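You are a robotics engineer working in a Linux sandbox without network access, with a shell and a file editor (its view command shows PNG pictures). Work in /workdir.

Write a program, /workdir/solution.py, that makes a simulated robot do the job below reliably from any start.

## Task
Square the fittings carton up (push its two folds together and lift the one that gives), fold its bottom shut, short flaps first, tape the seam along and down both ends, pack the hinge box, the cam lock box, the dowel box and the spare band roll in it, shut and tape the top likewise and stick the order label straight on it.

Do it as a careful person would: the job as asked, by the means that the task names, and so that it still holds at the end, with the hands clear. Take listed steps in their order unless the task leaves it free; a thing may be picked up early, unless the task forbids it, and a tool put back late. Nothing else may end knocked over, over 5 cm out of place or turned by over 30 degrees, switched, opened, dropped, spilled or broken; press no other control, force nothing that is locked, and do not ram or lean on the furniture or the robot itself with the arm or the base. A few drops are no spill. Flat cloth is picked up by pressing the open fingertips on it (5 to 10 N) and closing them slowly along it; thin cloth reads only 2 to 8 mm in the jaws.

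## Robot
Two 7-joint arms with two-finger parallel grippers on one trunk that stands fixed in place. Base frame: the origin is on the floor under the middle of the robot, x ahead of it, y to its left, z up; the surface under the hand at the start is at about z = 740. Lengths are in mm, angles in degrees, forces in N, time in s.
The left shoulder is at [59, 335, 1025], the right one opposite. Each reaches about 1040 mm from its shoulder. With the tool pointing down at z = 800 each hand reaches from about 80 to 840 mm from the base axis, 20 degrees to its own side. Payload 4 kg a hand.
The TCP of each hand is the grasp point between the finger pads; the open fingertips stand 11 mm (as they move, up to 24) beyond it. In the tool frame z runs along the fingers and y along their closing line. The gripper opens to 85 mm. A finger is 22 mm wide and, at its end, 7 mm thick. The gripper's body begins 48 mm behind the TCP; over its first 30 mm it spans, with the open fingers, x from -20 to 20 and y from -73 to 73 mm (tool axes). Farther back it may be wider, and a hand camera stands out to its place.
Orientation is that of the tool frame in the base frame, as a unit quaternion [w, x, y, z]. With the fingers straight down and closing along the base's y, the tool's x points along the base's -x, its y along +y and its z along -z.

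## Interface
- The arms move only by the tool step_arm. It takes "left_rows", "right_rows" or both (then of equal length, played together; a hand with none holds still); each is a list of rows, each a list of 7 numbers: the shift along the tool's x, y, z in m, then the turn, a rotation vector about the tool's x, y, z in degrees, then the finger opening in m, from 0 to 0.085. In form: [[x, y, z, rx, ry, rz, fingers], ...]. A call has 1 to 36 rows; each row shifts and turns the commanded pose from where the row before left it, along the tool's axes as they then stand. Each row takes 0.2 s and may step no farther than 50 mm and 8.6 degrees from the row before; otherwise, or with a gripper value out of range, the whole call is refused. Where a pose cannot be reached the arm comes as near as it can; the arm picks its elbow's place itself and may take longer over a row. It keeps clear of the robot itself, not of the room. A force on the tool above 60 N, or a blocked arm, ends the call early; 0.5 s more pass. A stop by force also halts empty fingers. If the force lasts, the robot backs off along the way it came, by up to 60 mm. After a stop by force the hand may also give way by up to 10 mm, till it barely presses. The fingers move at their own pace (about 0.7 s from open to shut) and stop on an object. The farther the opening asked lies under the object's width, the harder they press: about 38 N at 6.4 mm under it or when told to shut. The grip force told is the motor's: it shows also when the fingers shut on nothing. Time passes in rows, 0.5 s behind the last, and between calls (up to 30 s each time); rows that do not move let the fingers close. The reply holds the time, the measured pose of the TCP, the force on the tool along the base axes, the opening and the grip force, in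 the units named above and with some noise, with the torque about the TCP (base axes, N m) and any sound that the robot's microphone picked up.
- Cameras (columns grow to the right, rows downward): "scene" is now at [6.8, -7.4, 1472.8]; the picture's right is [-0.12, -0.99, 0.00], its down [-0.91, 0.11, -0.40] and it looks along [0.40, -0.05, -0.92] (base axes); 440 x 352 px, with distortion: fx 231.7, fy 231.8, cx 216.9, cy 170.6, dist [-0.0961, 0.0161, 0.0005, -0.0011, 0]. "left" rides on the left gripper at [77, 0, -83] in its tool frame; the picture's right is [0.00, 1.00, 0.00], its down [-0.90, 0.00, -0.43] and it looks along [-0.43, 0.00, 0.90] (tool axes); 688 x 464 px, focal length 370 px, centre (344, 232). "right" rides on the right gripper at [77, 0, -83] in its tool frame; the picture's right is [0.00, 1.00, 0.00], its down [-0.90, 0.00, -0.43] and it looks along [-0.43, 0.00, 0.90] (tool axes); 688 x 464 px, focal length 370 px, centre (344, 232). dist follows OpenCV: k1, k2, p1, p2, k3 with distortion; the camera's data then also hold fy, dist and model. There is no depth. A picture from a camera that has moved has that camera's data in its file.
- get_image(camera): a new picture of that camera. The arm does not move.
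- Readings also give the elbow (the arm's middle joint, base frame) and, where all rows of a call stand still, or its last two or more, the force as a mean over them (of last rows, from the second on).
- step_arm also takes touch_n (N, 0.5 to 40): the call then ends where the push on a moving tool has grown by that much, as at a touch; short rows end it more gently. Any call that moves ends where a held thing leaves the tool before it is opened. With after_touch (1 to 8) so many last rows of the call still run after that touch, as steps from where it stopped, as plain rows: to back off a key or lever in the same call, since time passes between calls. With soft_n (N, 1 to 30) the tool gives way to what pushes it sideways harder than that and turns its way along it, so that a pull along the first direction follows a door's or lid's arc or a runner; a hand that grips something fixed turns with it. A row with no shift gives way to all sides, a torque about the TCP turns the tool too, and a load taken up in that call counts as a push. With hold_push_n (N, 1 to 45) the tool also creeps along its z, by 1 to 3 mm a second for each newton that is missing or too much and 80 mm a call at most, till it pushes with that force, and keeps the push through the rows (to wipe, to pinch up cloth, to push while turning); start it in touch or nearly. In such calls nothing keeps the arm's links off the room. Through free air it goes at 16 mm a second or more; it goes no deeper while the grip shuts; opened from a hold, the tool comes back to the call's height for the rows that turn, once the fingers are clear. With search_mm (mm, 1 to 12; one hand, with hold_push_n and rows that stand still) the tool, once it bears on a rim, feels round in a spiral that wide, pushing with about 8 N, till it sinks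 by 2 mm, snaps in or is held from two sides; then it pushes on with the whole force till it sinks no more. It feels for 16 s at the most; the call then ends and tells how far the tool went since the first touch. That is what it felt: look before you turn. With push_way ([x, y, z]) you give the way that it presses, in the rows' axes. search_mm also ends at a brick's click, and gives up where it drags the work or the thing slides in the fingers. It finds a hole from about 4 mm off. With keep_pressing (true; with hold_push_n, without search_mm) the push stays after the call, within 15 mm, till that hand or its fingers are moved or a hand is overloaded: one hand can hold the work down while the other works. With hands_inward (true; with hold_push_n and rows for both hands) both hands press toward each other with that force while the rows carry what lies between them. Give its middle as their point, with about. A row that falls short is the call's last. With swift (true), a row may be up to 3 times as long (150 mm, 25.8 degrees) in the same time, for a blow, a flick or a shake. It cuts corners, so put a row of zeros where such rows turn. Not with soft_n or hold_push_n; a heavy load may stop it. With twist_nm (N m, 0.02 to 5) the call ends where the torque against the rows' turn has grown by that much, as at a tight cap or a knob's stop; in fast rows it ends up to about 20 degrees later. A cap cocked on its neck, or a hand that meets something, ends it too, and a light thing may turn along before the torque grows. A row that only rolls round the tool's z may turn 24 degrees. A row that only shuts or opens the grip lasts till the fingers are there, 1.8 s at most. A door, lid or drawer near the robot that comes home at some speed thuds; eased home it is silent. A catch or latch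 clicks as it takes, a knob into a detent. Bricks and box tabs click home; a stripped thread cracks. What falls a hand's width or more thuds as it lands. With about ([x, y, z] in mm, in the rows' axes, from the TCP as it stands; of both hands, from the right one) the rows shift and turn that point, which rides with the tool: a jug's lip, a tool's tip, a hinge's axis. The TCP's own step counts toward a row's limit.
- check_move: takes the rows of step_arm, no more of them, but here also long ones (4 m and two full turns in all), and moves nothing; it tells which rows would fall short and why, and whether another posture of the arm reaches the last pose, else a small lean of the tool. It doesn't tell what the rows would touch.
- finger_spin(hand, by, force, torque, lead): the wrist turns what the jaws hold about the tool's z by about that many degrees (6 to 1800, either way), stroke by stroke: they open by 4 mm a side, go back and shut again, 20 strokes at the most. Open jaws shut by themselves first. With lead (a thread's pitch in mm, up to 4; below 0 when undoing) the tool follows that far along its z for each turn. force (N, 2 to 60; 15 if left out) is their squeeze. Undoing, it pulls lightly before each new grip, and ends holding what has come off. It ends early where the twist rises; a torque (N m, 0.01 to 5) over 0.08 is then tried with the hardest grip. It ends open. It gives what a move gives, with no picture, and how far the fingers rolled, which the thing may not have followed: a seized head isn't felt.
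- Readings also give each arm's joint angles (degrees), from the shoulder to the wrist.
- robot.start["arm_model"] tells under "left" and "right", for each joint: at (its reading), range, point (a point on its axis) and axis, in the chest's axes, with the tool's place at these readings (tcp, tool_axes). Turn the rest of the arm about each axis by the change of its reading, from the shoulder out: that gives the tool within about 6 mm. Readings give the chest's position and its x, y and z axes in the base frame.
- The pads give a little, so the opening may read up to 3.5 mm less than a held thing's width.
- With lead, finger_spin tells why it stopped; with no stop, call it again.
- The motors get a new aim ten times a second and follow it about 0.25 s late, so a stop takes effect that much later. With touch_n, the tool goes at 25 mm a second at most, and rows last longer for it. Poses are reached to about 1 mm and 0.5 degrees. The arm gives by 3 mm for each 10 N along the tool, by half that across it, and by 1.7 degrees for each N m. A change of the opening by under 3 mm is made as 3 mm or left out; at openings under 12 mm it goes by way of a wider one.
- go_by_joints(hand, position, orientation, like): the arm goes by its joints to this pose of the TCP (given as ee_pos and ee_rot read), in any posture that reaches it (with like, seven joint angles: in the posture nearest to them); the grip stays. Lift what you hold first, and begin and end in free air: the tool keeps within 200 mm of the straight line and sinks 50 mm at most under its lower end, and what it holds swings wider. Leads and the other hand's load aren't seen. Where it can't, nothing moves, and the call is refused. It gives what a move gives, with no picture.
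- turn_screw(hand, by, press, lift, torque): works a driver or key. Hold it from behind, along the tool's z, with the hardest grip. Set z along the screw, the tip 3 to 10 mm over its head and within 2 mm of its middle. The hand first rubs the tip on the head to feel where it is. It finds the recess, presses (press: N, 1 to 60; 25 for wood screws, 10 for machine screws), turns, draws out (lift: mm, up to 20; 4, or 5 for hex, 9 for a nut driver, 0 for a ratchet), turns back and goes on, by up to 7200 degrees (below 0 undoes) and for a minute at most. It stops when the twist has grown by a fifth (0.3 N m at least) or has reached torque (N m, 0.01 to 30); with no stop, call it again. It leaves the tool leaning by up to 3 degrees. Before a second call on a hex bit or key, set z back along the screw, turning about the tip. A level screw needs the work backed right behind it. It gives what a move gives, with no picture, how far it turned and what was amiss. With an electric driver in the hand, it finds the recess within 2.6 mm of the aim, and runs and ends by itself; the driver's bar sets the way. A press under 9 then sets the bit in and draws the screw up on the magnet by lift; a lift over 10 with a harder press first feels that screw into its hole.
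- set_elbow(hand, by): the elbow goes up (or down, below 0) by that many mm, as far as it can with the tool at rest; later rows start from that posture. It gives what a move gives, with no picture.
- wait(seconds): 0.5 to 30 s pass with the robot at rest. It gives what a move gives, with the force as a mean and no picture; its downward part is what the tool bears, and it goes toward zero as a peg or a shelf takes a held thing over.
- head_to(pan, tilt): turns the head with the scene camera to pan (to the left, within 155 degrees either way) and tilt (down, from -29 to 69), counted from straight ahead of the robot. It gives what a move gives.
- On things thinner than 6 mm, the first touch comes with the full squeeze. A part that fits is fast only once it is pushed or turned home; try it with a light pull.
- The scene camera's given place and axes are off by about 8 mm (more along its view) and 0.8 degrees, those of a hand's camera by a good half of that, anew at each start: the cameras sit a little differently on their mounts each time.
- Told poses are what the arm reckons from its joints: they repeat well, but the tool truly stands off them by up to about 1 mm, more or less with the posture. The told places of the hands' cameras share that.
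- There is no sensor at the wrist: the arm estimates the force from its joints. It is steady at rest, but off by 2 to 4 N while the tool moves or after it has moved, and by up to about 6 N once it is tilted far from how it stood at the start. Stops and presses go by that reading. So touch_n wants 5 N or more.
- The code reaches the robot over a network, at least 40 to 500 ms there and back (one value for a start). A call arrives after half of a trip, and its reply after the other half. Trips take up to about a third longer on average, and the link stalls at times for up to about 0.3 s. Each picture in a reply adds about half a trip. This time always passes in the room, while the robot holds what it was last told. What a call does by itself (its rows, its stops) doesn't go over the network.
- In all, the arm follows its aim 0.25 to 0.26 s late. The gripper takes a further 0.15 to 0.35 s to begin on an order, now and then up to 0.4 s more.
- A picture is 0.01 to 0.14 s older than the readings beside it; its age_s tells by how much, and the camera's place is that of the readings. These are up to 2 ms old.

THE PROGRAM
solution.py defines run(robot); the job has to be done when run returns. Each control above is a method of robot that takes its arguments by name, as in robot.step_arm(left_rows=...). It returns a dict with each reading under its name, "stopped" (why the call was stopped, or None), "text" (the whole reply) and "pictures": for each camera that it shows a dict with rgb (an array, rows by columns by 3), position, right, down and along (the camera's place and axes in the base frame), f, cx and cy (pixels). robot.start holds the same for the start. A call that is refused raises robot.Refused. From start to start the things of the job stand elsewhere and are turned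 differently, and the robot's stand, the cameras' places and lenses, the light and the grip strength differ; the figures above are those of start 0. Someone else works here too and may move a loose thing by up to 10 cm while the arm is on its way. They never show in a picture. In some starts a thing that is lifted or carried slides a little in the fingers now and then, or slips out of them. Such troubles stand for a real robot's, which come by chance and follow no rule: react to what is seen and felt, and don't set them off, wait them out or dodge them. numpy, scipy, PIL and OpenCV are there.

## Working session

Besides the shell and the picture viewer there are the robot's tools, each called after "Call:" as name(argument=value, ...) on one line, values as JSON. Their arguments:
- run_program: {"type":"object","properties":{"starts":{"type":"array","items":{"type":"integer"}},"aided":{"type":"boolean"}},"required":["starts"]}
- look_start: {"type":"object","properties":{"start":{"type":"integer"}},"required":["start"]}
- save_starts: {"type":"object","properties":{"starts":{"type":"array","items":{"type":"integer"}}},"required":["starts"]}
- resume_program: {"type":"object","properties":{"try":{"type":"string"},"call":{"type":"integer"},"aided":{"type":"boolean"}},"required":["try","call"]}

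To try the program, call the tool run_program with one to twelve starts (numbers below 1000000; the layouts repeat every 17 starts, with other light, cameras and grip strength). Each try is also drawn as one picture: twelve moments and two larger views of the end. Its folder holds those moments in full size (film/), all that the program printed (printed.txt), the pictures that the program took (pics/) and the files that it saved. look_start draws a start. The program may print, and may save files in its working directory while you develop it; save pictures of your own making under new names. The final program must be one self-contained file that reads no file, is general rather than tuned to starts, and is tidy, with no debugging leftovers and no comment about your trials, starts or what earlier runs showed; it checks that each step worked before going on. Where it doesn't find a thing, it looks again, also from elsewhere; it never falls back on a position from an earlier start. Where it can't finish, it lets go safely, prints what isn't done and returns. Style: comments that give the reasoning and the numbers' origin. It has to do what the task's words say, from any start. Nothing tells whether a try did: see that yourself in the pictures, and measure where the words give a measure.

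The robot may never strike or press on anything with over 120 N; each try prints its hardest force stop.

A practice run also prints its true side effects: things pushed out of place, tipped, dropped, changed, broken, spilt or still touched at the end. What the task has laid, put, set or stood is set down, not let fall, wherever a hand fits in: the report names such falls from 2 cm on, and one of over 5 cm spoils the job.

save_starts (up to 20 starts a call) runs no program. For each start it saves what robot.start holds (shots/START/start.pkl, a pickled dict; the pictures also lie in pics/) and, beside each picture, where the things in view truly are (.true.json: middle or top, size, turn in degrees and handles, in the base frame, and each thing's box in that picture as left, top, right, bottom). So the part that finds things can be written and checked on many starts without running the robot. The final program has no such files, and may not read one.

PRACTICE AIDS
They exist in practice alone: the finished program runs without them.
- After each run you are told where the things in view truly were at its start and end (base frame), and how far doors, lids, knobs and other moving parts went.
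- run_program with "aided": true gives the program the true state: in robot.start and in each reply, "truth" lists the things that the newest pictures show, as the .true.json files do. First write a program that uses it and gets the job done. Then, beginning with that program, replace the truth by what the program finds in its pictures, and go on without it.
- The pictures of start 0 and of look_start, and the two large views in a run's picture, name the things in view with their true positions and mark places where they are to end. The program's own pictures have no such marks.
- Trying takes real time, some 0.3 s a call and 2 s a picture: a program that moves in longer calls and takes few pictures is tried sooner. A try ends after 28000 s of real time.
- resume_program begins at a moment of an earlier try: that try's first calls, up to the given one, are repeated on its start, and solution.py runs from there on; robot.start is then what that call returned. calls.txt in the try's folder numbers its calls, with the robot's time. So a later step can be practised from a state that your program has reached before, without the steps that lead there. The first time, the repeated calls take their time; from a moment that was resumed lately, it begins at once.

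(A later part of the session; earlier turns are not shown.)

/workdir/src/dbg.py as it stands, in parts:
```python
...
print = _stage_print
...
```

Call:
run_program(starts=[10,9,0,1], aided=true)

```text
start 10: the program ran to its end; ended at 738 s after 281 calls; force stops 0; side effects: none; picture: runs/045_start10/film.png
truly, at the start (base frame, mm): fittings carton middle [565.0, 115.0, 742.0], turned -90.0 degrees; hinge box middle [520.0, 476.0, 757.0], turned -166.0 degrees; fittings carton inside top [523.0, 115.0, 818.0], turned -90.0 degrees; cam lock box middle [757.0, 216.0, 755.0], turned 80.0 degrees; dowel box middle [703.0, 437.0, 756.0], turned 179.0 degrees; spare band roll middle [425.0, 279.0, 751.0], turned -145.0 degrees; order label middle [602.0, -400.0, 815.0], turned -90.0 degrees; fittings carton back bottom flap middle [479.0, -35.0, 751.0], turned to 0.0 degrees (shut 90.0, open 0.0); fittings carton back wall middle [565.0, -35.0, 751.0], turned to 178.0 degrees (shut 90.0, open 0.0); fittings carton left bottom flap middle [483.0, 150.0, 748.0], turned to 0.0 degrees (shut 90.0, open 0.0); red tape gun middle [588.0, -245.0, 769.0], turned 0.0 degrees; fittings carton back top flap middle [651.0, -35.0, 751.0], turned to 0.0 degrees (shut 90.0, open 0.0); fittings carton left wall middle [565.0, 150.0, 748.0], turned to 2.0 degrees (shut 90.0, open 0.0); fittings carton front bottom flap middle [479.0, 115.0, 742.0], turned to 0.0 degrees (shut 90.0, open 0.0); fittings carton left top flap middle [647.0, 150.0, 748.0], turned to 0.0 degrees (shut 90.0, open 0.0); fittings carton front top flap middle [651.0, 115.0, 742.0], turned to 0.0 degrees (shut 90.0, open 0.0)
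truly, at the end (base frame, mm): fittings carton middle [553.0, 60.0, 864.0], turned -25.0 degrees; hinge box middle [520.0, 476.0, 757.0], turned -166.0 degrees; fittings carton inside top [586.0, 130.0, 906.0], turned -25.0 degrees; cam lock box middle [588.0, 372.0, 755.0], turned 0.0 degrees; dowel box middle [703.0, 437.0, 756.0], turned 179.0 degrees; spare band roll middle [425.0, 279.0, 751.0], turned -145.0 degrees; order label middle [602.0, -400.0, 815.0], turned -90.0 degrees; fittings carton back bottom flap middle [599.0, 174.0, 935.0], turned to 53.2 degrees (shut 90.0, open 0.0); fittings carton left bottom flap middle [517.0, 163.0, 909.0], turned to 88.7 degrees (shut 90.0, open 0.0); fittings carton left wall middle [481.0, 178.0, 864.0], turned to 92.3 degrees (shut 90.0, open 0.0); fittings carton back wall middle [612.0, 202.0, 864.0], turned to 87.7 degrees (shut 90.0, open 0.0); fittings carton front bottom flap middle [566.0, 88.0, 935.0], turned to 53.0 degrees (shut 90.0, open 0.0); order label dispenser middle [652.0, -400.0, 777.0], turned -90.0 degrees; fittings carton right bottom flap middle [649.0, 98.0, 909.0], turned to 88.7 degrees (shut 90.0, open 0.0); red tape gun middle [585.0, -246.0, 769.0], turned 0.0 degrees; fittings carton left top flap middle [481.0, 178.0, 782.0], turned to -0.0 degrees (shut 90.0, open 0.0)
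truly, parts that move: fittings carton back bottom flap turns from 90 (shut) to 0 (open) degrees: 0 at the start, 0 to 90.3 on the way, 53.2 at the end; fittings carton back wall turns from 90 (shut) to 0 (open) degrees: 178 at the start, 45 to 178 on the way, 87.7 at the end; fittings carton left bottom flap turns from 90 (shut) to 0 (open) degrees: 0 at the start, 0 to 126.2 on the way, 88.7 at the end; fittings carton back top flap turns from 90 (shut) to 0 (open) degrees: 0 at the start, -0.2 to 0.6 on the way, 0.6 at the end; fittings carton left wall turns from 90 (shut) to 0 (open) degrees: 2 at the start, 2 to 135 on the way, 92.3 at the end; fittings carton front bottom flap turns from 90 (shut) to 0 (open) degrees: 0 at the start, 0 to 90.5 on the way, 53 at the end; fittings carton left top flap turns from 90 (shut) to 0 (open) degrees: 0 at the start, 0 to 0 on the way, -0 at the end; fittings carton front top flap turns from 90 (shut) to 0 (open) degrees: 0 at the start, -1.1 to 4.1 on the way, 1.6 at the end
Trying to tape the bottom: the tape did not take.
Trying to tape the bottom: the tape did not take.
Trying to tape the bottom: the tape did not take.
Trying to tape the bottom: the tape was not cut.
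Not done: tape the bottom; turn it over; stand it upright; pack it and fold the short top flaps; fold the long top flaps; tape the top; stick the label on.

start 9: the program ran to its end; ended at 470 s after 222 calls; force stops 0; side effects: none; picture: runs/045_start9/film.png
truly, at the start (base frame, mm): fittings carton middle [685.0, 230.0, 742.0], turned -94.0 degrees; hinge box middle [732.0, 509.0, 757.0], turned 8.0 degrees; fittings carton inside top [643.0, 233.0, 818.0], turned -94.0 degrees; cam lock box middle [624.0, 459.0, 755.0], turned -88.0 degrees; dowel box middle [540.0, 439.0, 756.0], turned -41.0 degrees; spare band roll middle [541.0, 608.0, 751.0], turned -155.0 degrees; order label middle [733.0, -338.0, 815.0], turned -76.0 degrees; fittings carton left bottom flap middle [605.0, 271.0, 748.0], turned to 0.0 degrees (shut 90.0, open 0.0); fittings carton right bottom flap middle [591.0, 51.0, 744.0], turned to -0.0 degrees (shut 90.0, open 0.0); fittings carton front bottom flap middle [599.0, 236.0, 742.0], turned to 0.0 degrees (shut 90.0, open 0.0); fittings carton back bottom flap middle [589.0, 86.0, 751.0], turned to 0.0 degrees (shut 90.0, open 0.0); fittings carton left wall middle [687.0, 265.0, 748.0], turned to 2.0 degrees (shut 90.0, open 0.0)
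truly, at the end (base frame, mm): fittings carton middle [564.0, 143.0, 864.0], turned -60.0 degrees; hinge box middle [732.0, 509.0, 757.0], turned 8.0 degrees; cam lock box middle [624.0, 459.0, 755.0], turned -88.0 degrees; dowel box middle [540.0, 439.0, 756.0], turned -41.0 degrees; spare band roll middle [541.0, 608.0, 751.0], turned -155.0 degrees; order label middle [733.0, -338.0, 815.0], turned -76.0 degrees; fittings carton left bottom flap middle [594.0, 246.0, 916.0], turned to 78.1 degrees (shut 90.0, open 0.0); fittings carton left wall middle [575.0, 278.0, 864.0], turned to 89.6 degrees (shut 90.0, open 0.0); fittings carton back bottom flap middle [699.0, 220.0, 950.0], turned to -1.3 degrees (shut 90.0, open 0.0); fittings carton front bottom flap middle [564.0, 143.0, 950.0], turned to 0.1 degrees (shut 90.0, open 0.0); fittings carton left top flap middle [575.0, 278.0, 782.0], turned to 0.0 degrees (shut 90.0, open 0.0); fittings carton back wall middle [698.0, 219.0, 864.0], turned to 90.4 degrees (shut 90.0, open 0.0); fittings carton right bottom flap middle [669.0, 117.0, 917.0], turned to 77.1 degrees (shut 90.0, open 0.0); red tape gun middle [663.0, -151.0, 769.0], turned -9.0 degrees; fittings carton front top flap middle [565.0, 143.0, 778.0], turned to 0.7 degrees (shut 90.0, open 0.0); order label dispenser middle [782.0, -326.0, 777.0], turned -76.0 degrees
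truly, parts that move: fittings carton left bottom flap turns from 90 (shut) to 0 (open) degrees: 0 at the start, 0 to 129.9 on the way, 78.1 at the end; fittings carton right bottom flap turns from 90 (shut) to 0 (open) degrees: -0 at the start, -0 to 128.8 on the way, 77.1 at the end; fittings carton front bottom flap turns from 90 (shut) to 0 (open) degrees: 0 at the start, 0 to 0.2 on the way, 0.1 at the end; fittings carton back bottom flap turns from 90 (shut) to 0 (open) degrees: 0 at the start, -1.3 to 0 on the way, -1.3 at the end; fittings carton left wall turns from 90 (shut) to 0 (open) degrees: 2 at the start, 2 to 135 on the way, 89.6 at the end; fittings carton left top flap turns from 90 (shut) to 0 (open) degrees: 0 at the start, 0 to 0 on the way, 0 at the end; fittings carton back wall turns from 90 (shut) to 0 (open) degrees: 178 at the start, 45 to 178 on the way, 90.4 at the end; fittings carton back top flap turns from 90 (shut) to 0 (open) degrees: 0 at the start, -0.2 to 0.1 on the way, -0.1 at the end
Trying to fold the long bottom flaps: something is in the way.
Trying to fold the long bottom flaps: something is in the way.
Trying to fold the long bottom flaps: something is in the way.
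Trying to fold the long bottom flaps: something is in the way.
Not done: fold the long bottom flaps; tape the bottom; turn it over; stand it upright; pack it and fold the short top flaps; fold the long top flaps; tape the top; stick the label on.

start 0: the program ran to its end; ended at 678 s after 247 calls; force stops 0; side effects: none; picture: runs/045_start0/film.png
truly, at the start (base frame, mm): fittings carton middle [473.0, 12.0, 742.0], turned -90.0 degrees; hinge box middle [522.0, 175.0, 757.0], turned -174.0 degrees; fittings carton inside top [431.0, 11.0, 818.0], turned -90.0 degrees; cam lock box middle [489.0, 298.0, 755.0], turned -155.0 degrees; dowel box middle [366.0, 214.0, 756.0], turned -96.0 degrees; spare band roll middle [653.0, 152.0, 751.0], turned -107.0 degrees; order label middle [491.0, -499.0, 815.0], turned -77.0 degrees; fittings carton back bottom flap middle [388.0, -139.0, 751.0], turned to 0.0 degrees (shut 90.0, open 0.0); fittings carton back wall middle [474.0, -138.0, 751.0], turned to 178.0 degrees (shut 90.0, open 0.0); red tape gun middle [502.0, -309.0, 769.0], turned 0.0 degrees; fittings carton back top flap middle [561.0, -137.0, 751.0], turned to 0.0 degrees (shut 90.0, open 0.0); fittings carton front bottom flap middle [387.0, 11.0, 742.0], turned to 0.0 degrees (shut 90.0, open 0.0); fittings carton left bottom flap middle [391.0, 46.0, 748.0], turned to 0.0 degrees (shut 90.0, open 0.0); fittings carton left wall middle [473.0, 47.0, 748.0], turned to 2.0 degrees (shut 90.0, open 0.0); fittings carton front top flap middle [560.0, 12.0, 742.0], turned to 0.0 degrees (shut 90.0, open 0.0); fittings carton left top flap middle [556.0, 47.0, 748.0], turned to 0.0 degrees (shut 90.0, open 0.0)
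truly, at the end (base frame, mm): fittings carton middle [567.0, -20.0, 790.0], turned -90.0 degrees; hinge box middle [624.0, 353.0, 757.0], turned 180.0 degrees; cam lock box middle [489.0, 298.0, 755.0], turned -155.0 degrees; dowel box middle [366.0, 214.0, 756.0], turned -96.0 degrees; spare band roll middle [653.0, 152.0, 751.0], turned -107.0 degrees; order label middle [491.0, -499.0, 815.0], turned -77.0 degrees; fittings carton right top flap middle [490.0, -130.0, 872.0], turned to 1.5 degrees (shut 90.0, open 0.0); fittings carton back top flap middle [413.0, -19.0, 876.0], turned to 0.3 degrees (shut 90.0, open 0.0); fittings carton right wall middle [490.0, -131.0, 790.0], turned to 90.3 degrees (shut 90.0, open 0.0); fittings carton front top flap middle [566.0, -20.0, 876.0], turned to 1.1 degrees (shut 90.0, open 0.0); fittings carton back wall middle [413.0, -19.0, 790.0], turned to 89.7 degrees (shut 90.0, open 0.0); red tape gun middle [502.0, -311.0, 769.0], turned 1.0 degrees; fittings carton right bottom flap middle [490.0, -93.0, 746.0], turned to 89.9 degrees (shut 90.0, open 0.0); fittings carton left top flap middle [489.0, 92.0, 872.0], turned to 0.4 degrees (shut 90.0, open 0.0); fittings carton back bottom flap middle [451.0, -19.0, 742.0], turned to 90.2 degrees (shut 90.0, open 0.0); fittings carton front bottom flap middle [528.0, -20.0, 742.0], turned to 90.2 degrees (shut 90.0, open 0.0)
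truly, parts that move: fittings carton back bottom flap turns from 90 (shut) to 0 (open) degrees: 0 at the start, 0 to 90.6 on the way, 90.2 at the end; fittings carton back wall turns from 90 (shut) to 0 (open) degrees: 178 at the start, 45 to 178 on the way, 89.7 at the end; fittings carton back top flap turns from 90 (shut) to 0 (open) degrees: 0 at the start, -0.1 to 3.3 on the way, 0.3 at the end; fittings carton front bottom flap turns from 90 (shut) to 0 (open) degrees: 0 at the start, 0 to 90.3 on the way, 90.2 at the end; fittings carton left bottom flap turns from 90 (shut) to 0 (open) degrees: 0 at the start, 0 to 129 on the way, 89.9 at the end; fittings carton left wall turns from 90 (shut) to 0 (open) degrees: 2 at the start, 2 to 135 on the way, 90.3 at the end; fittings carton front top flap turns from 90 (shut) to 0 (open) degrees: 0 at the start, -3.2 to 1.3 on the way, 1.1 at the end; fittings carton left top flap turns from 90 (shut) to 0 (open) degrees: 0 at the start, 0 to 0.4 on the way, 0.4 at the end
Trying to pack it and fold the short top flaps: the hinge box slipped out of the fingers.
Trying to pack it and fold the short top flaps: the robot refused step_arm: 0.0853 is not a number from 0 to 0.085.
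Trying to pack it and fold the short top flaps: the robot refused step_arm: 0.0853 is not a number from 0 to 0.085.
Trying to pack it and fold the short top flaps: the robot refused step_arm: 0.0853 is not a number from 0 to 0.085.
Clearing the hands: the robot refused step_arm: 0.0853 is not a number from 0 to 0.085.
Not done: pack it and fold the short top flaps; fold the long top flaps; tape the top; stick the label on.

start 1: the program ran to its end; ended at 69 s after 31 calls; force stops 0; side effects: none; picture: runs/045_start1/film.png
truly, at the start (base frame, mm): fittings carton middle [520.0, 139.0, 742.0], turned -33.0 degrees; hinge box middle [747.0, 512.0, 757.0], turned 147.0 degrees; fittings carton inside top [497.0, 104.0, 818.0], turned -33.0 degrees; cam lock box middle [571.0, 311.0, 755.0], turned 144.0 degrees; dowel box middle [563.0, 412.0, 756.0], turned -104.0 degrees; spare band roll middle [613.0, 569.0, 751.0], turned 129.0 degrees; order label middle [489.0, -318.0, 815.0], turned -114.0 degrees; fittings carton left top flap middle [535.0, 227.0, 748.0], turned to 0.0 degrees (shut 90.0, open 0.0); fittings carton left bottom flap middle [446.0, 89.0, 748.0], turned to 0.0 degrees (shut 90.0, open 0.0); fittings carton front bottom flap middle [473.0, 66.0, 742.0], turned to 0.0 degrees (shut 90.0, open 0.0); fittings carton front top flap middle [567.0, 211.0, 742.0], turned to 0.0 degrees (shut 90.0, open 0.0); red tape gun middle [557.0, -135.0, 769.0], turned 7.0 degrees; fittings carton back bottom flap middle [599.0, -15.0, 751.0], turned to 0.0 degrees (shut 90.0, open 0.0); fittings carton left wall middle [490.0, 158.0, 748.0], turned to 2.0 degrees (shut 90.0, open 0.0); fittings carton back wall middle [646.0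, 58.0, 751.0], turned to 178.0 degrees (shut 90.0, open 0.0)
truly, at the end (base frame, mm): fittings carton middle [520.0, 139.0, 742.0], turned -33.0 degrees; hinge box middle [747.0, 512.0, 757.0], turned 147.0 degrees; fittings carton inside top [497.0, 104.0, 818.0], turned -33.0 degrees; cam lock box middle [571.0, 311.0, 755.0], turned 144.0 degrees; dowel box middle [563.0, 411.0, 756.0], turned -104.0 degrees; spare band roll middle [613.0, 569.0, 751.0], turned 129.0 degrees; order label middle [489.0, -318.0, 815.0], turned -114.0 degrees; order label dispenser middle [535.0, -339.0, 777.0], turned -114.0 degrees; red tape gun middle [557.0, -135.0, 769.0], turned 7.0 degrees
truly, parts that move: fittings carton left top flap turns from 90 (shut) to 0 (open) degrees: 0 at the start, 0 to 0 on the way, 0 at the end; fittings carton left bottom flap turns from 90 (shut) to 0 (open) degrees: 0 at the start, 0 to 0 on the way, 0 at the end; fittings carton front bottom flap turns from 90 (shut) to 0 (open) degrees: 0 at the start, 0 to 0 on the way, 0 at the end; fittings carton front top flap turns from 90 (shut) to 0 (open) degrees: 0 at the start, 0 to 0 on the way, 0 at the end; fittings carton back bottom flap turns from 90 (shut) to 0 (open) degrees: 0 at the start, 0 to 0 on the way, 0 at the end; fittings carton left wall turns from 90 (shut) to 0 (open) degrees: 2 at the start, 2 to 2 on the way, 2 at the end; fittings carton back wall turns from 90 (shut) to 0 (open) degrees: 178 at the start, 178 to 178 on the way, 178 at the end; fittings carton back top flap turns from 90 (shut) to 0 (open) degrees: 0 at the start, 0 to 0 on the way, 0 at the end
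Trying to square the carton up: the dowel box is not in the fingers.
Trying to square the carton up: the robot refused step_arm: 0.0853 is not a number from 0 to 0.085.
Trying to square the carton up: the robot refused step_arm: 0.0853 is not a number from 0 to 0.085.
Trying to square the carton up: the robot refused step_arm: 0.0853 is not a number from 0 to 0.085.
Clearing the hands: the robot refused step_arm: 0.0853 is not a number from 0 to 0.085.
Not done: square the carton up; stand it bottom up; fold the short bottom flaps; fold the long bottom flaps; tape the bottom; turn it over; stand it upright; pack it and fold the short top flaps; fold the long top flaps; tape the top; stick the label on.
```

```bash
cd /workdir; D=runs/045_start10; sed 's/ *#.*//' $D/log.txt | grep -E "see|fit|->|==|!!|table" | cut -c1-170 | head -70
```

```text
== 0 square the carton up call 0
  see carton True s sh [100 100 100 17] [563 48 740] y-90.2 form 0   err [40 -67] -0.2 cpu 0.5
  fit calibrate [564 40 740] -90.2 [] 98.6 1008
  see tape g True l+r+s sh [69 12 9 7] [542 -262 740] y-0.3    err [-4 2] -0.3 cpu 1.7
  see order  True l+r+s sh [91 58 23 20] [599 -400 815] y-0.3    err [-3 -0] -0.3 cpu 3.8
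  see hinge  True l+r+s sh [80 16 44 18 74 49 57 17] [519 478 740] y-166.1    err [-1 2] -0.1 cpu 0.9
  see cam lo True l+r+s sh [79 22 79 47 17 27 9 15] [756 215 740] y-99.9    err [-1 -1] 0.1 cpu 0.7
  see dowel  True l+r+s sh [72 19 18 16 42 11 34 38] [703 437 740] y-180.8    err [0 0] 0.2 cpu 0.6
  see spare  True l+r+s sh [86] [423 280 740] y2.3    err [-2 1] -32.7 cpu 0.1
  -> work_spots [618 60 864] y-90 [582 140 864] y-25
  -> squaring_place [564 40 740] y-90
  see cam lo True l sh [100] [757 216 740] y-99.7   moved [1 1] 0 err [0 -0] 0.3 cpu 0.0
  see carton True l+r+s sh [94] [564 39 740] y-90.4 form 0  moved [0 -1] -0 err [41 -76] -0.4 cpu 0.1
== 1 stand it bottom up call 48
  see carton True l+r+s sh [66 28 69 30 23] [567 80 818] y-92.4 form 1 [-2 -2 1 -1 -2] moved [3 35] -2  cpu 1.9
  see carton True l+r+s sh [65 27 16 65 12] [567 80 818] y-92.3 form 1 [-2 -2 1 -1 2] moved [-0 -0] 0  cpu 1.7
  see carton True l+r+s sh [67 15 71 14 13] [618 61 818] y89.8 form 1  moved [0 1] -0  cpu 1.9
== 2 fold the short bottom flaps call 73
  see carton True l+r+s sh [74] [618 61 864] y-90.1 form 2 [0 0 2 -0 -1] moved [0 1] -0 err [0 -0] -0.1 cpu 0.2
== 3 fold the long bottom flaps call 82
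  see carton True l+r+s sh [73] [617 61 864] y-90.0 form 3 [1 78 78 -0 -1] moved [-1 0] 0 err [-1 -1] -1.0 cpu 0.2
  see carton True l+r+s sh [62 20 20 16 64] [596 113 864] y132.9 form 3  moved [1 -0] -0 err [1 -1] -0.1 cpu 2.0
  see carton True l+r+s sh [67 13 19 67 8] [582 139 864] y-25.3 form 3 [-3 78 78 -2 3] moved [-0 -1] -0 err [-3 1] -0.3 cpu 1.4
== 4 tape the bottom call 121
  see carton True l+r+s sh [84] [582 137 864] y-25.3 form 4 [-1 83 75 54 54] moved [-0 -2] 0 err [-1 1] -0.3 cpu 0.2
  see tape g True r sh [95] [542 -263 740] y-0.4   moved [0 -1] -0  cpu 0.0
  fit slide [-0 0 0] 0.0 [1.1 6.7 5.4] 61.0 159
  fit slide [-0 0 0] 0.0 [1.1 6.8 5.5] 60.4 159
  fit slide [-0 0 0] 0.0 [0.9 7.1 5.5] 58.5 159
  -> gun_slide [1.1 6.7 5.4]
!! Trying to tape the bottom: the tape did not take.
  fit slide [0 -0 0] -0.0 [1.5 7.9 6.1] 64.2 159
  fit slide [0 -0 0] -0.0 [1.5 8.  6.2] 64.2 159
  fit slide [0 -0 0] -0.0 [1.4 8.1 6.2] 62.3 159
  -> gun_slide [1.5 7.9 6.1]
  see carton True l+r+s sh [80 18 8 19 16 59 37 10 25 8 15 13 15 17 [580 134 864] y-25.8 form 4 [-2 83 76 55 55] moved [-1 -3] -0 err [-3 -1] -0.8 cpu 4.8
  see tape g True l+r+s sh [67 64 14 14 13] [540 -263 740] y0.6   moved [-2 -1] 1 err [-4 1] -0.4 cpu 1.2
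  see hinge  True l+r+s sh [57 81 11 30 13 51 76 2 20 59] [519 478 740] y-166.2   moved [-0 0] -0 err [-1 2] -0.2 cpu 1.0
  see cam lo True l+r+s sh [88] [587 372 740] y-0.8   moved [1 0] -1 err [-1 0] -0.8 cpu 0.0
  see dowel  True l+r+s sh [68 70 17 18 18 52 33 36 19 38] [703 437 740] y-180.5   moved [-0 0] 0 err [-0 0] 0.5 cpu 0.8
  see spare  True l+r+s sh [86] [423 280 740] y-13.6   moved [-0 0] -16 err [-2 1] -48.6 cpu 0.1
  see order  True l+r+s sh [91] [599 -400 815] y-0.2   moved [-0 -0] 0 err [-3 -0] -0.2 cpu 0.1
== 4 tape the bottom call 157
  see carton True l+r+s sh [83] [582 137 864] y-25.4 form 4 [-1 83 76 55 54] moved [2 2] 0 err [-1 2] -0.4 cpu 0.2
  see tape g True r sh [93] [540 -264 740] y0.5   moved [0 -1] -0  cpu 0.0
  fit slide [-0 0 0] 0.0 [1.4 6.3 5.2] 61.1 157
  fit slide [-0 0 0] 0.0 [1.4 6.3 5.2] 59.2 157
  fit slide [-0 0 0] 0.0 [1.3 6.5 5.3] 59.1 159
  -> gun_slide [1.4 6.3 5.2]
!! Trying to tape the bottom: the tape did not take.
  fit slide [0 -0 0] -0.0 [1.9 6.9 4.5] 68.4 155
  fit slide [0 -0 0] -0.0 [1.8 6.9 4.5] 68.2 157
  fit slide [0 -0 0] -0.0 [1.8 7.  4.5] 68.2 157
  -> gun_slide [1.9 6.9 4.5]
  see carton True l+r+s sh [79 15 8 19 12 58 37 10 22 24 13 12 15 5 [580 133 864] y-26.1 form 4 [-2 83 83 55 55] moved [-2 -4] -1 err [-3 -1] -1.1 cpu 4.6
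  see tape g True l+r+s sh [68 70 13 4 11] [542 -264 740] y0.4   moved [-1 -2] 1 err [-5 1] -0.6 cpu 1.2
  see hinge  True l+r+s sh [82] [519 478 740] y-166.3   moved [-0 -0] -0 err [-1 2] -0.3 cpu 0.0
  see cam lo True l+r+s sh [88] [587 372 740] y-0.9   moved [0 -0] -0 err [-1 0] -0.9 cpu 0.0
  see dowel  True l+r+s sh [68 68 17 20 18 44 11 32 32 40] [703 437 740] y-180.4   moved [0 -0] 0 err [-0 0] 0.6 cpu 0.7
  see spare  True l+r+s sh [89] [423 280 740] y-13.6   moved [0 -0] 0 err [-2 1] -48.6 cpu 0.1
  see order  True l+r+s sh [91] [599 -401 815] y-0.3   moved [0 -0] -0 err [-3 -1] -0.3 cpu 0.1
== 4 tape the bottom call 191
  see carton True l+r+s sh [83] [582 135 864] y-25.5 form 4 [-1 82 75 55 53] moved [2 3] 1 err [-1 1] -0.5 cpu 0.2
  see tape g True r sh [96] [542 -265 740] y0.4   moved [0 -1] -0  cpu 0.0
  fit slide [-0 0 0] 0.0 [ 4.1 12.6  0.9] 52.1 163
  fit slide [-0 0 0] 0.0 [ 4.2 12.4  0.9] 51.5 163
  fit slide [-0 0 0] 0.0 [ 4.1 12.6  0.9] 52.1 163
  -> gun_slide [ 4.1 12.6  0.9]
!! Trying to tape the bottom: the tape did not take.
  fit slide [0 -0 0] -0.0 [ 4.8 13.   1.4] 55.8 165
```

```bash
cd /workdir; D=runs/045_start10; sed 's/ *#.*//' $D/log.txt | grep -E "tape_seam|!!|gun_slide|fit" | sed 's/W [0-9. ]* B/B/; s/ T .*flap//' | cut -c1-190 | head -60
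```

```text
  fit calibrate [564 40 740] -90.2 [] 98.6 1008
135 tape_seam:1256  r[752 48 1136] e[-0 0 -0] F[2 -0 -4] g22/29 | 551,66,864 y-25 t90 B 90 90 90 90 T 0 . 1 .
  fit slide [-0 0 0] 0.0 [1.1 6.7 5.4] 61.0 159
  fit slide [-0 0 0] 0.0 [1.1 6.8 5.5] 60.4 159
  fit slide [-0 0 0] 0.0 [0.9 7.1 5.5] 58.5 159
  -> gun_slide [1.1 6.7 5.4]
138 tape_seam:1259  r[736 49 1060] e[0 0 1] F[3 -1 -4] g22/29 | 551,66,864 y-25 t90 B 90 90 90 90 T 0 . 1 .
139 tape_seam:1261  r[713 58 1059] e[3 -2 0] F[5 -4 -4] g22/29 | 551,66,864 y-25 t90 B 90 90 90 90 T 0 . 1 .
140 tape_seam:1263  r[693 68 1113] e[0 -1 8] F[3 -2 9] g22/29 | 551,66,864 y-25 t90 B 90 90 90 90 T 0 . 1 .
!! Trying to tape the bottom: the tape did not take.
  fit slide [0 -0 0] -0.0 [1.5 7.9 6.1] 64.2 159
  fit slide [0 -0 0] -0.0 [1.5 8.  6.2] 64.2 159
  fit slide [0 -0 0] -0.0 [1.4 8.1 6.2] 62.3 159
  -> gun_slide [1.5 7.9 6.1]
170 tape_seam:1256  r[754 47 1134] e[2 0 -2] F[2 -1 -4] g22/28 | 551,66,864 y-25 t90 B 90 90 90 90 T 0 . 1 .
  fit slide [-0 0 0] 0.0 [1.4 6.3 5.2] 61.1 157
  fit slide [-0 0 0] 0.0 [1.4 6.3 5.2] 59.2 157
  fit slide [-0 0 0] 0.0 [1.3 6.5 5.3] 59.1 159
  -> gun_slide [1.4 6.3 5.2]
173 tape_seam:1259  r[735 47 1060] e[-1 -1 0] F[2 -1 -2] g22/28 | 551,66,864 y-25 t90 B 90 90 90 90 T 0 . 1 .
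174 tape_seam:1261  r[712 57 1060] e[3 -3 0] F[7 -2 -3] g22/29 | 551,66,864 y-25 t90 B 90 90 90 90 T 0 . 1 .
175 tape_seam:1263  r[693 67 1113] e[-0 -1 8] F[3 -3 7] g22/29 | 551,66,864 y-25 t90 B 90 90 90 90 T 0 . 1 .
!! Trying to tape the bottom: the tape did not take.
  fit slide [0 -0 0] -0.0 [1.9 6.9 4.5] 68.4 155
  fit slide [0 -0 0] -0.0 [1.8 6.9 4.5] 68.2 157
  fit slide [0 -0 0] -0.0 [1.8 7.  4.5] 68.2 157
  -> gun_slide [1.9 6.9 4.5]
204 tape_seam:1256  r[752 45 1136] e[1 -0 -0] F[2 -0 -4] g22/29 | 550,65,864 y-25 t90 B 90 90 90 90 T 0 . 1 .
  fit slide [-0 0 0] 0.0 [ 4.1 12.6  0.9] 52.1 163
  fit slide [-0 0 0] 0.0 [ 4.2 12.4  0.9] 51.5 163
  fit slide [-0 0 0] 0.0 [ 4.1 12.6  0.9] 52.1 163
  -> gun_slide [ 4.1 12.6  0.9]
207 tape_seam:1259  r[733 40 1062] e[1 -0 0] F[2 -0 -3] g22/29 | 550,65,864 y-25 t90 B 90 90 90 90 T 0 . 1 .
208 tape_seam:1261  r[710 50 1063] e[3 -3 1] F[5 -2 -3] g22/29 | 550,65,864 y-25 t90 B 90 90 90 90 T 0 . 1 .
209 tape_seam:1263  r[691 61 1114] e[1 -0 5] F[3 -2 4] g22/29 | 550,65,864 y-25 t90 B 90 90 90 90 T 0 . 1 .
!! Trying to tape the bottom: the tape did not take.
  fit slide [0 -0 0] -0.0 [ 4.8 13.   1.4] 55.8 165
  fit slide [0 -0 0] -0.0 [ 4.9 12.9  1.4] 55.5 164
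  fit slide [0 -0 0] -0.0 [ 4.8 13.   1.4] 55.8 165
  -> gun_slide [ 4.8 13.   1.4]
238 tape_seam:1256  r[752 46 1136] e[0 0 -1] F[1 -2 -2] g22/29 | 550,65,864 y-25 t90 B 90 90 90 90 T 0 . 1 .
  fit slide [-0 0 0] 0.0 [1.9 7.  2. ] 64.5 155
  fit slide [-0 0 0] 0.0 [1.8 7.2 2.1] 65.8 155
  fit slide [-0 0 0] 0.0 [1.8 7.1 2.1] 65.2 155
  -> gun_slide [1.8 7.2 2.1]
241 tape_seam:1259  r[735 46 1060] e[-0 0 0] F[2 -1 -4] g22/29 | 550,65,864 y-25 t90 B 90 90 90 90 T 0 . 1 .
242 tape_seam:1261  r[712 55 1060] e[3 -3 0] F[6 -3 -4] g22/28 | 550,65,864 y-25 t90 B 90 90 90 90 T 0 . 1 .
243 tape_seam:1263  r[692 64 1114] e[-0 -1 7] F[3 -2 8] g22/28 | 550,65,864 y-25 t90 B 90 90 90 90 T 0 . 1 .  rip, rip
244 tape_seam:1265  r[693 64 1114] e[-0 -1 4] F[2 -1 4] g22/29 | 550,65,864 y-25 t90 B 90 90 90 90 T 0 . 1 .
245 tape_seam:1265  r[693 64 1113] e[0 -2 7] F[2 -1 8] g22/29 | 550,65,864 y-25 t90 B 90 90 90 90 T 0 . 1 .
246 tape_seam:1265  r[692 65 1113] e[-0 -1 4] F[2 -1 5] g22/28 | 550,65,864 y-25 t90 B 90 90 90 90 T 0 . 1 .
247 tape_seam:1266  r[640 90 1114] e[-0 -1 4] F[2 -1 5] g22/29 | 550,65,864 y-25 t90 B 90 90 90 90 T 0 . 1 .
248 tape_seam:1269  l[511 170 974] e[0 0 0] F[-0 1 -2] g56/0 | 550,65,864 y-25 t90 B 89 89 88 89 T 0 . . . STOP stopped in row 3 (left hand): the held thing left the tool; the commanded pose
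249 tape_seam:1269  l[511 170 972] e[-0 0 -0] F[-1 1 -2] g56/0 r[640 91 1113] e[-1 -0 4] F[2 -0 8] g22/28 | 550,65,864 y-25 t90 B 90 90 89 90 T 0 . . .
250 tape_seam:1270  l[554 260 972] e[-0 0 -0] F[-1 -0 1] g56/0 | 550,65,864 y-25 t90 B 90 90 89 90 T 0 . . .
251 tape_seam:1271  l[617 209 969] e[0 0 -0] F[-1 2 -0] g60/0 | 550,65,864 y-25 t90 B 90 90 89 90 T . 0 . .
253 tape_seam:1272  l[610 195 944] e[0 -0 -0] F[0 0 1] g60/0 | 550,64,864 y-25 t90 B 90 90 89 90 T . 0 . .
254 tape_seam:1273  l[611 195 934] e[0 0 10] F[-2 0 15] g61/3 | 549,64,864 y-25 t90 B 90 90 89 90 T . 0 . .
255 tape_seam:1274  r[488 163 1101] e[4 -3 -1] F[6 -2 1] g23/29 | 549,64,864 y-25 t90 B 90 90 87 90 T . 0 . .  snap
256 tape_seam:1274  r[363 223 1058] e[0 -1 -2] F[2 -1 1] g23/28 | 549,64,864 y-25 t90 B 90 90 53 90 T . 0 . .
```

```bash
cd /workdir; D=runs/045_start10; ls $D $D/film | tr '\n' ' ' | cut -c1-2500; echo; sed 's/ *#.*//' $D/log.txt | grep -E "^2[5-7][0-9] " | cut -c1-200 | head -20; cat m.py
```

```text
runs/045_start10: calls.txt film film.png log.txt o009_car.jpg o015_fit.jpg o022_cam.jpg o036_car.jpg o052_car.jpg o056_car.jpg o067_car.jpg o077_car.jpg o086_car.jpg o098_car.jpg o110_car.jpg o126_car.jpg o130_tap.jpg o137_fit.jpg o148_fit.jpg o157_car.jpg o161_car.jpg o165_tap.jpg o172_fit.jpg o182_fit.jpg o191_car.jpg o195_car.jpg o199_tap.jpg o206_fit.jpg o216_fit.jpg o225_car.jpg o229_car.jpg o233_tap.jpg o240_fit.jpg o275_fit.jpg pics printed.txt solution.py  runs/045_start10/film: 00_0s.png 01_37s.png 02_83s.png 03_129s.png 04_178s.png 05_264s.png 06_354s.png 07_478s.png 08_516s.png 09_575s.png 10_666s.png 11_738s.png 

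250 tape_seam:1270  l[554 260 972] e[-0 0 -0] F[-1 -0 1] g56/0 | 550,65,864 y-25 t90 W 90 90 89 B 90 90 89 90 T 0 . . .
251 tape_seam:1271  l[617 209 969] e[0 0 -0] F[-1 2 -0] g60/0 | 550,65,864 y-25 t90 W 90 90 89 B 90 90 89 90 T . 0 . .
252 settle:391 J l[617 208 969] e[0 -0 0] F[0 2 -0] g60/0 | 550,65,864 y-25 t90 W 90 90 89 B 90 90 89 90 T . 0 . .
253 tape_seam:1272  l[610 195 944] e[0 -0 -0] F[0 0 1] g60/0 | 550,64,864 y-25 t90 W 90 90 89 B 90 90 89 90 T . 0 . .
254 tape_seam:1273  l[611 195 934] e[0 0 10] F[-2 0 15] g61/3 | 549,64,864 y-25 t90 W 90 90 89 B 90 90 89 90 T . 0 . .
255 tape_seam:1274  r[488 163 1101] e[4 -3 -1] F[6 -2 1] g23/29 | 549,64,864 y-25 t90 W 90 90 89 B 90 90 87 90 T . 0 . .  snap
256 tape_seam:1274  r[363 223 1058] e[0 -1 -2] F[2 -1 1] g23/28 | 549,64,864 y-25 t90 W 90 90 89 B 90 90 53 90 T . 0 . .
257 tape_seam:1275  r[348 230 1039] e[-3 0 -4] F[-2 0 -3] g22/29 | 552,63,864 y-25 t90 W 91 91 88 B 89 89 53 90 T 0 . . .
258 tape_seam:1276  r[351 229 1038] e[-4 1 -5] F[-2 1 -3] g22/28 | 554,61,864 y-25 t90 W 92 92 87 B 89 89 53 90 T 0 . . .
259 tape_seam:1277  r[351 228 1005] e[-4 -0 -5] F[-2 1 -3] g22/28 | 554,61,864 y-25 t90 W 92 92 87 B 89 89 53 90 T 0 . . .
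260 tape_seam:1281  r[382 214 1031] e[-2 0 -5] F[-2 1 -3] g22/29 | 554,61,864 y-25 t90 W 92 92 87 B 89 89 53 90 T 0 . . .
261 tape_seam:1281  r[394 208 1039] e[-1 -0 -4] F[-2 1 -3] g22/29 | 554,61,864 y-25 t90 W 92 92 87 B 89 89 53 90 T 0 . . .
262 tape_seam:1281  r[406 202 1047] e[-3 1 -3] F[-3 0 -2] g22/29 | 554,61,864 y-25 t90 W 92 92 87 B 89 89 53 90 T 0 . . .
263 tape_seam:1281  r[417 197 1054] e[-5 2 -1] F[-6 1 1] g22/29 | 555,61,864 y-25 t90 W 92 92 87 B 90 90 53 90 T 0 . . .
264 tape_seam:1283  r[389 212 1047] e[1 0 -3] F[4 -2 -3] g22/29 | 555,61,864 y-25 t90 W 92 92 87 B 89 89 53 90 T 0 . . .
265 tape_seam:1284  r[413 200 1158] e[0 0 -3] F[2 -0 -4] g22/29 | 555,61,864 y-25 t90 W 92 92 87 B 89 89 53 90 T 0 . . .
266 tape_seam:1285  l[610 196 964] e[-0 1 -0] F[-2 -0 -0] g60/0 | 553,60,864 y-25 t90 W 92 92 87 B 88 88 53 53 T 0 . . .
267 tape_seam:1286  l[632 241 1034] e[-0 1 0] F[-3 -2 -0] g60/0 | 553,60,864 y-25 t90 W 92 92 87 B 88 88 53 53 T 0 . . .
268 let_go:1766  l[598 255 1066] e[1 0 -0] F[-2 -0 -1] g60/0 | 553,60,864 y-25 t90 W 92 92 87 B 88 88 53 53 T 0 . . .
269 let_go:1766  r[413 200 1180] e[-0 -0 0] F[2 -1 -4] g22/29 | 553,60,864 y-25 t90 W 92 92 87 B 88 88 53 53 T 0 . . .
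#!/usr/bin/env python3
# montage: m.py out cols scale [r] files...
import sys
from PIL import Image, ImageDraw
out,cols,sc=sys.argv[1],int(sys.argv[2]),float(sys.argv[3])
fs=sys.argv[4:]; r=False
if fs[0]=='r': r=True; fs=fs[1:]
ims=[Image.open(f).convert('RGB') for f in fs]
if r: ims=[i.rotate(180) if 'scene' not in f else i for i,f in zip(ims,fs)]
w=int(max(i.width for i in ims)*sc); h=int(max(i.height for i in ims)*sc)
W=Image.new('RGB',(w*min(cols,len(ims)),h*((len(ims)+cols-1)//cols)))
for k,(i,f) in enumerate(zip(ims,fs)):
    s=min(w/i.width,h/i.height)
    j=i.resize((int(i.width*s),int(i.height*s)),Image.LANCZOS)
    ImageDraw.Draw(j).text((3,3),f.split('/')[-1][:-4] if cols<9 else '',fill=(255,255,0))
    W.paste(j,(w*(k%cols),h*(k//cols)))
W.save('/workdir/v/'+out+'.png')
```

```bash
cd /workdir; D=runs/045_start10; ./m.py a 1 1 $D/o137_fit.jpg $D/o206_fit.jpg; ./m.py b 2 1 $D/film/07* $D/film/09* $D/film/10* $D/film/11*; python3 -c "
from PIL import Image; print(Image.open('v/b.png').size)"; grep -n -i -E "rip|snap" runs/03[0-9]*/log.txt | sed 's/ *#.*//; s/|.*T [-0-9. ]*//' | cut -c1-150 | head -50
```

```text
(1280, 800)
runs/030_start10/log.txt:71:71 tape_seam:523 r[658 49 1109] e[0 -1 5] F[2 -1 7] g22 rip, rip, rip
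runs/030_start10/log.txt:72:72 tape_seam:523 r[643 53 1109] e[0 -0 5] F[2 -1 8] g22 rip
runs/030_start10/log.txt:79:79 tape_seam:532 r[474 98 1101] e[1 -1 4] F[3 0 6] g22 rip, rip, rip, rip, rip
runs/030_start10/log.txt:80:80 tape_seam:532 r[363 128 1071] e[-0 -0 1] F[3 1 2] g22 rip, rip, rip
runs/030_start10/log.txt:81:81 tape_seam:533 r[348 132 1005] e[-3 1 -2] F[-2 -0 -3] g22 rip, rip
runs/030_start10/log.txt:82:82 tape_seam:535 r[375 125 1027] e[-4 1 -0] F[-5 0 -2] g22 snap
runs/031_start10/log.txt:79:79 tape_seam:582 r[656 50 1109] e[-1 0 4] F[3 -2 3] g22 rip, rip, rip, rip
runs/031_start10/log.txt:87:87 tape_seam:591 r[474 99 1101] e[1 0 3] F[2 -1 4] g22 rip, rip, rip, rip, rip
runs/031_start10/log.txt:88:88 tape_seam:591 r[362 129 1070] e[-1 0 1] F[2 0 4] g22 rip, rip, rip
runs/031_start10/log.txt:90:90 tape_seam:594 r[376 125 1027] e[-3 1 0] F[-4 1 -2] g22 snap
runs/036_start10/log.txt:115:121 tape_seam:581 r[717 32 973] e[3 -3 1] F[8 -1 -3] g22/29 rip
runs/036_start10/log.txt:116:122 tape_seam:582 r[657 50 1036] e[-1 0 6] F[4 -2 7] g22/28 snap, rip, rip, rip, rip
runs/036_start10/log.txt:124:130 tape_seam:591 r[475 99 1028] e[1 1 5] F[2 -2 5] g22/29 rip, rip, rip, rip, rip
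runs/036_start10/log.txt:125:131 tape_seam:591 r[362 129 996] e[-1 1 1] F[2 -2 3] g22/29 rip, rip, rip
runs/036_start10/log.txt:127:133 tape_seam:594 r[376 126 953] e[-3 1 1] F[-3 1 -2] g22/29 snap, rip, snap
```

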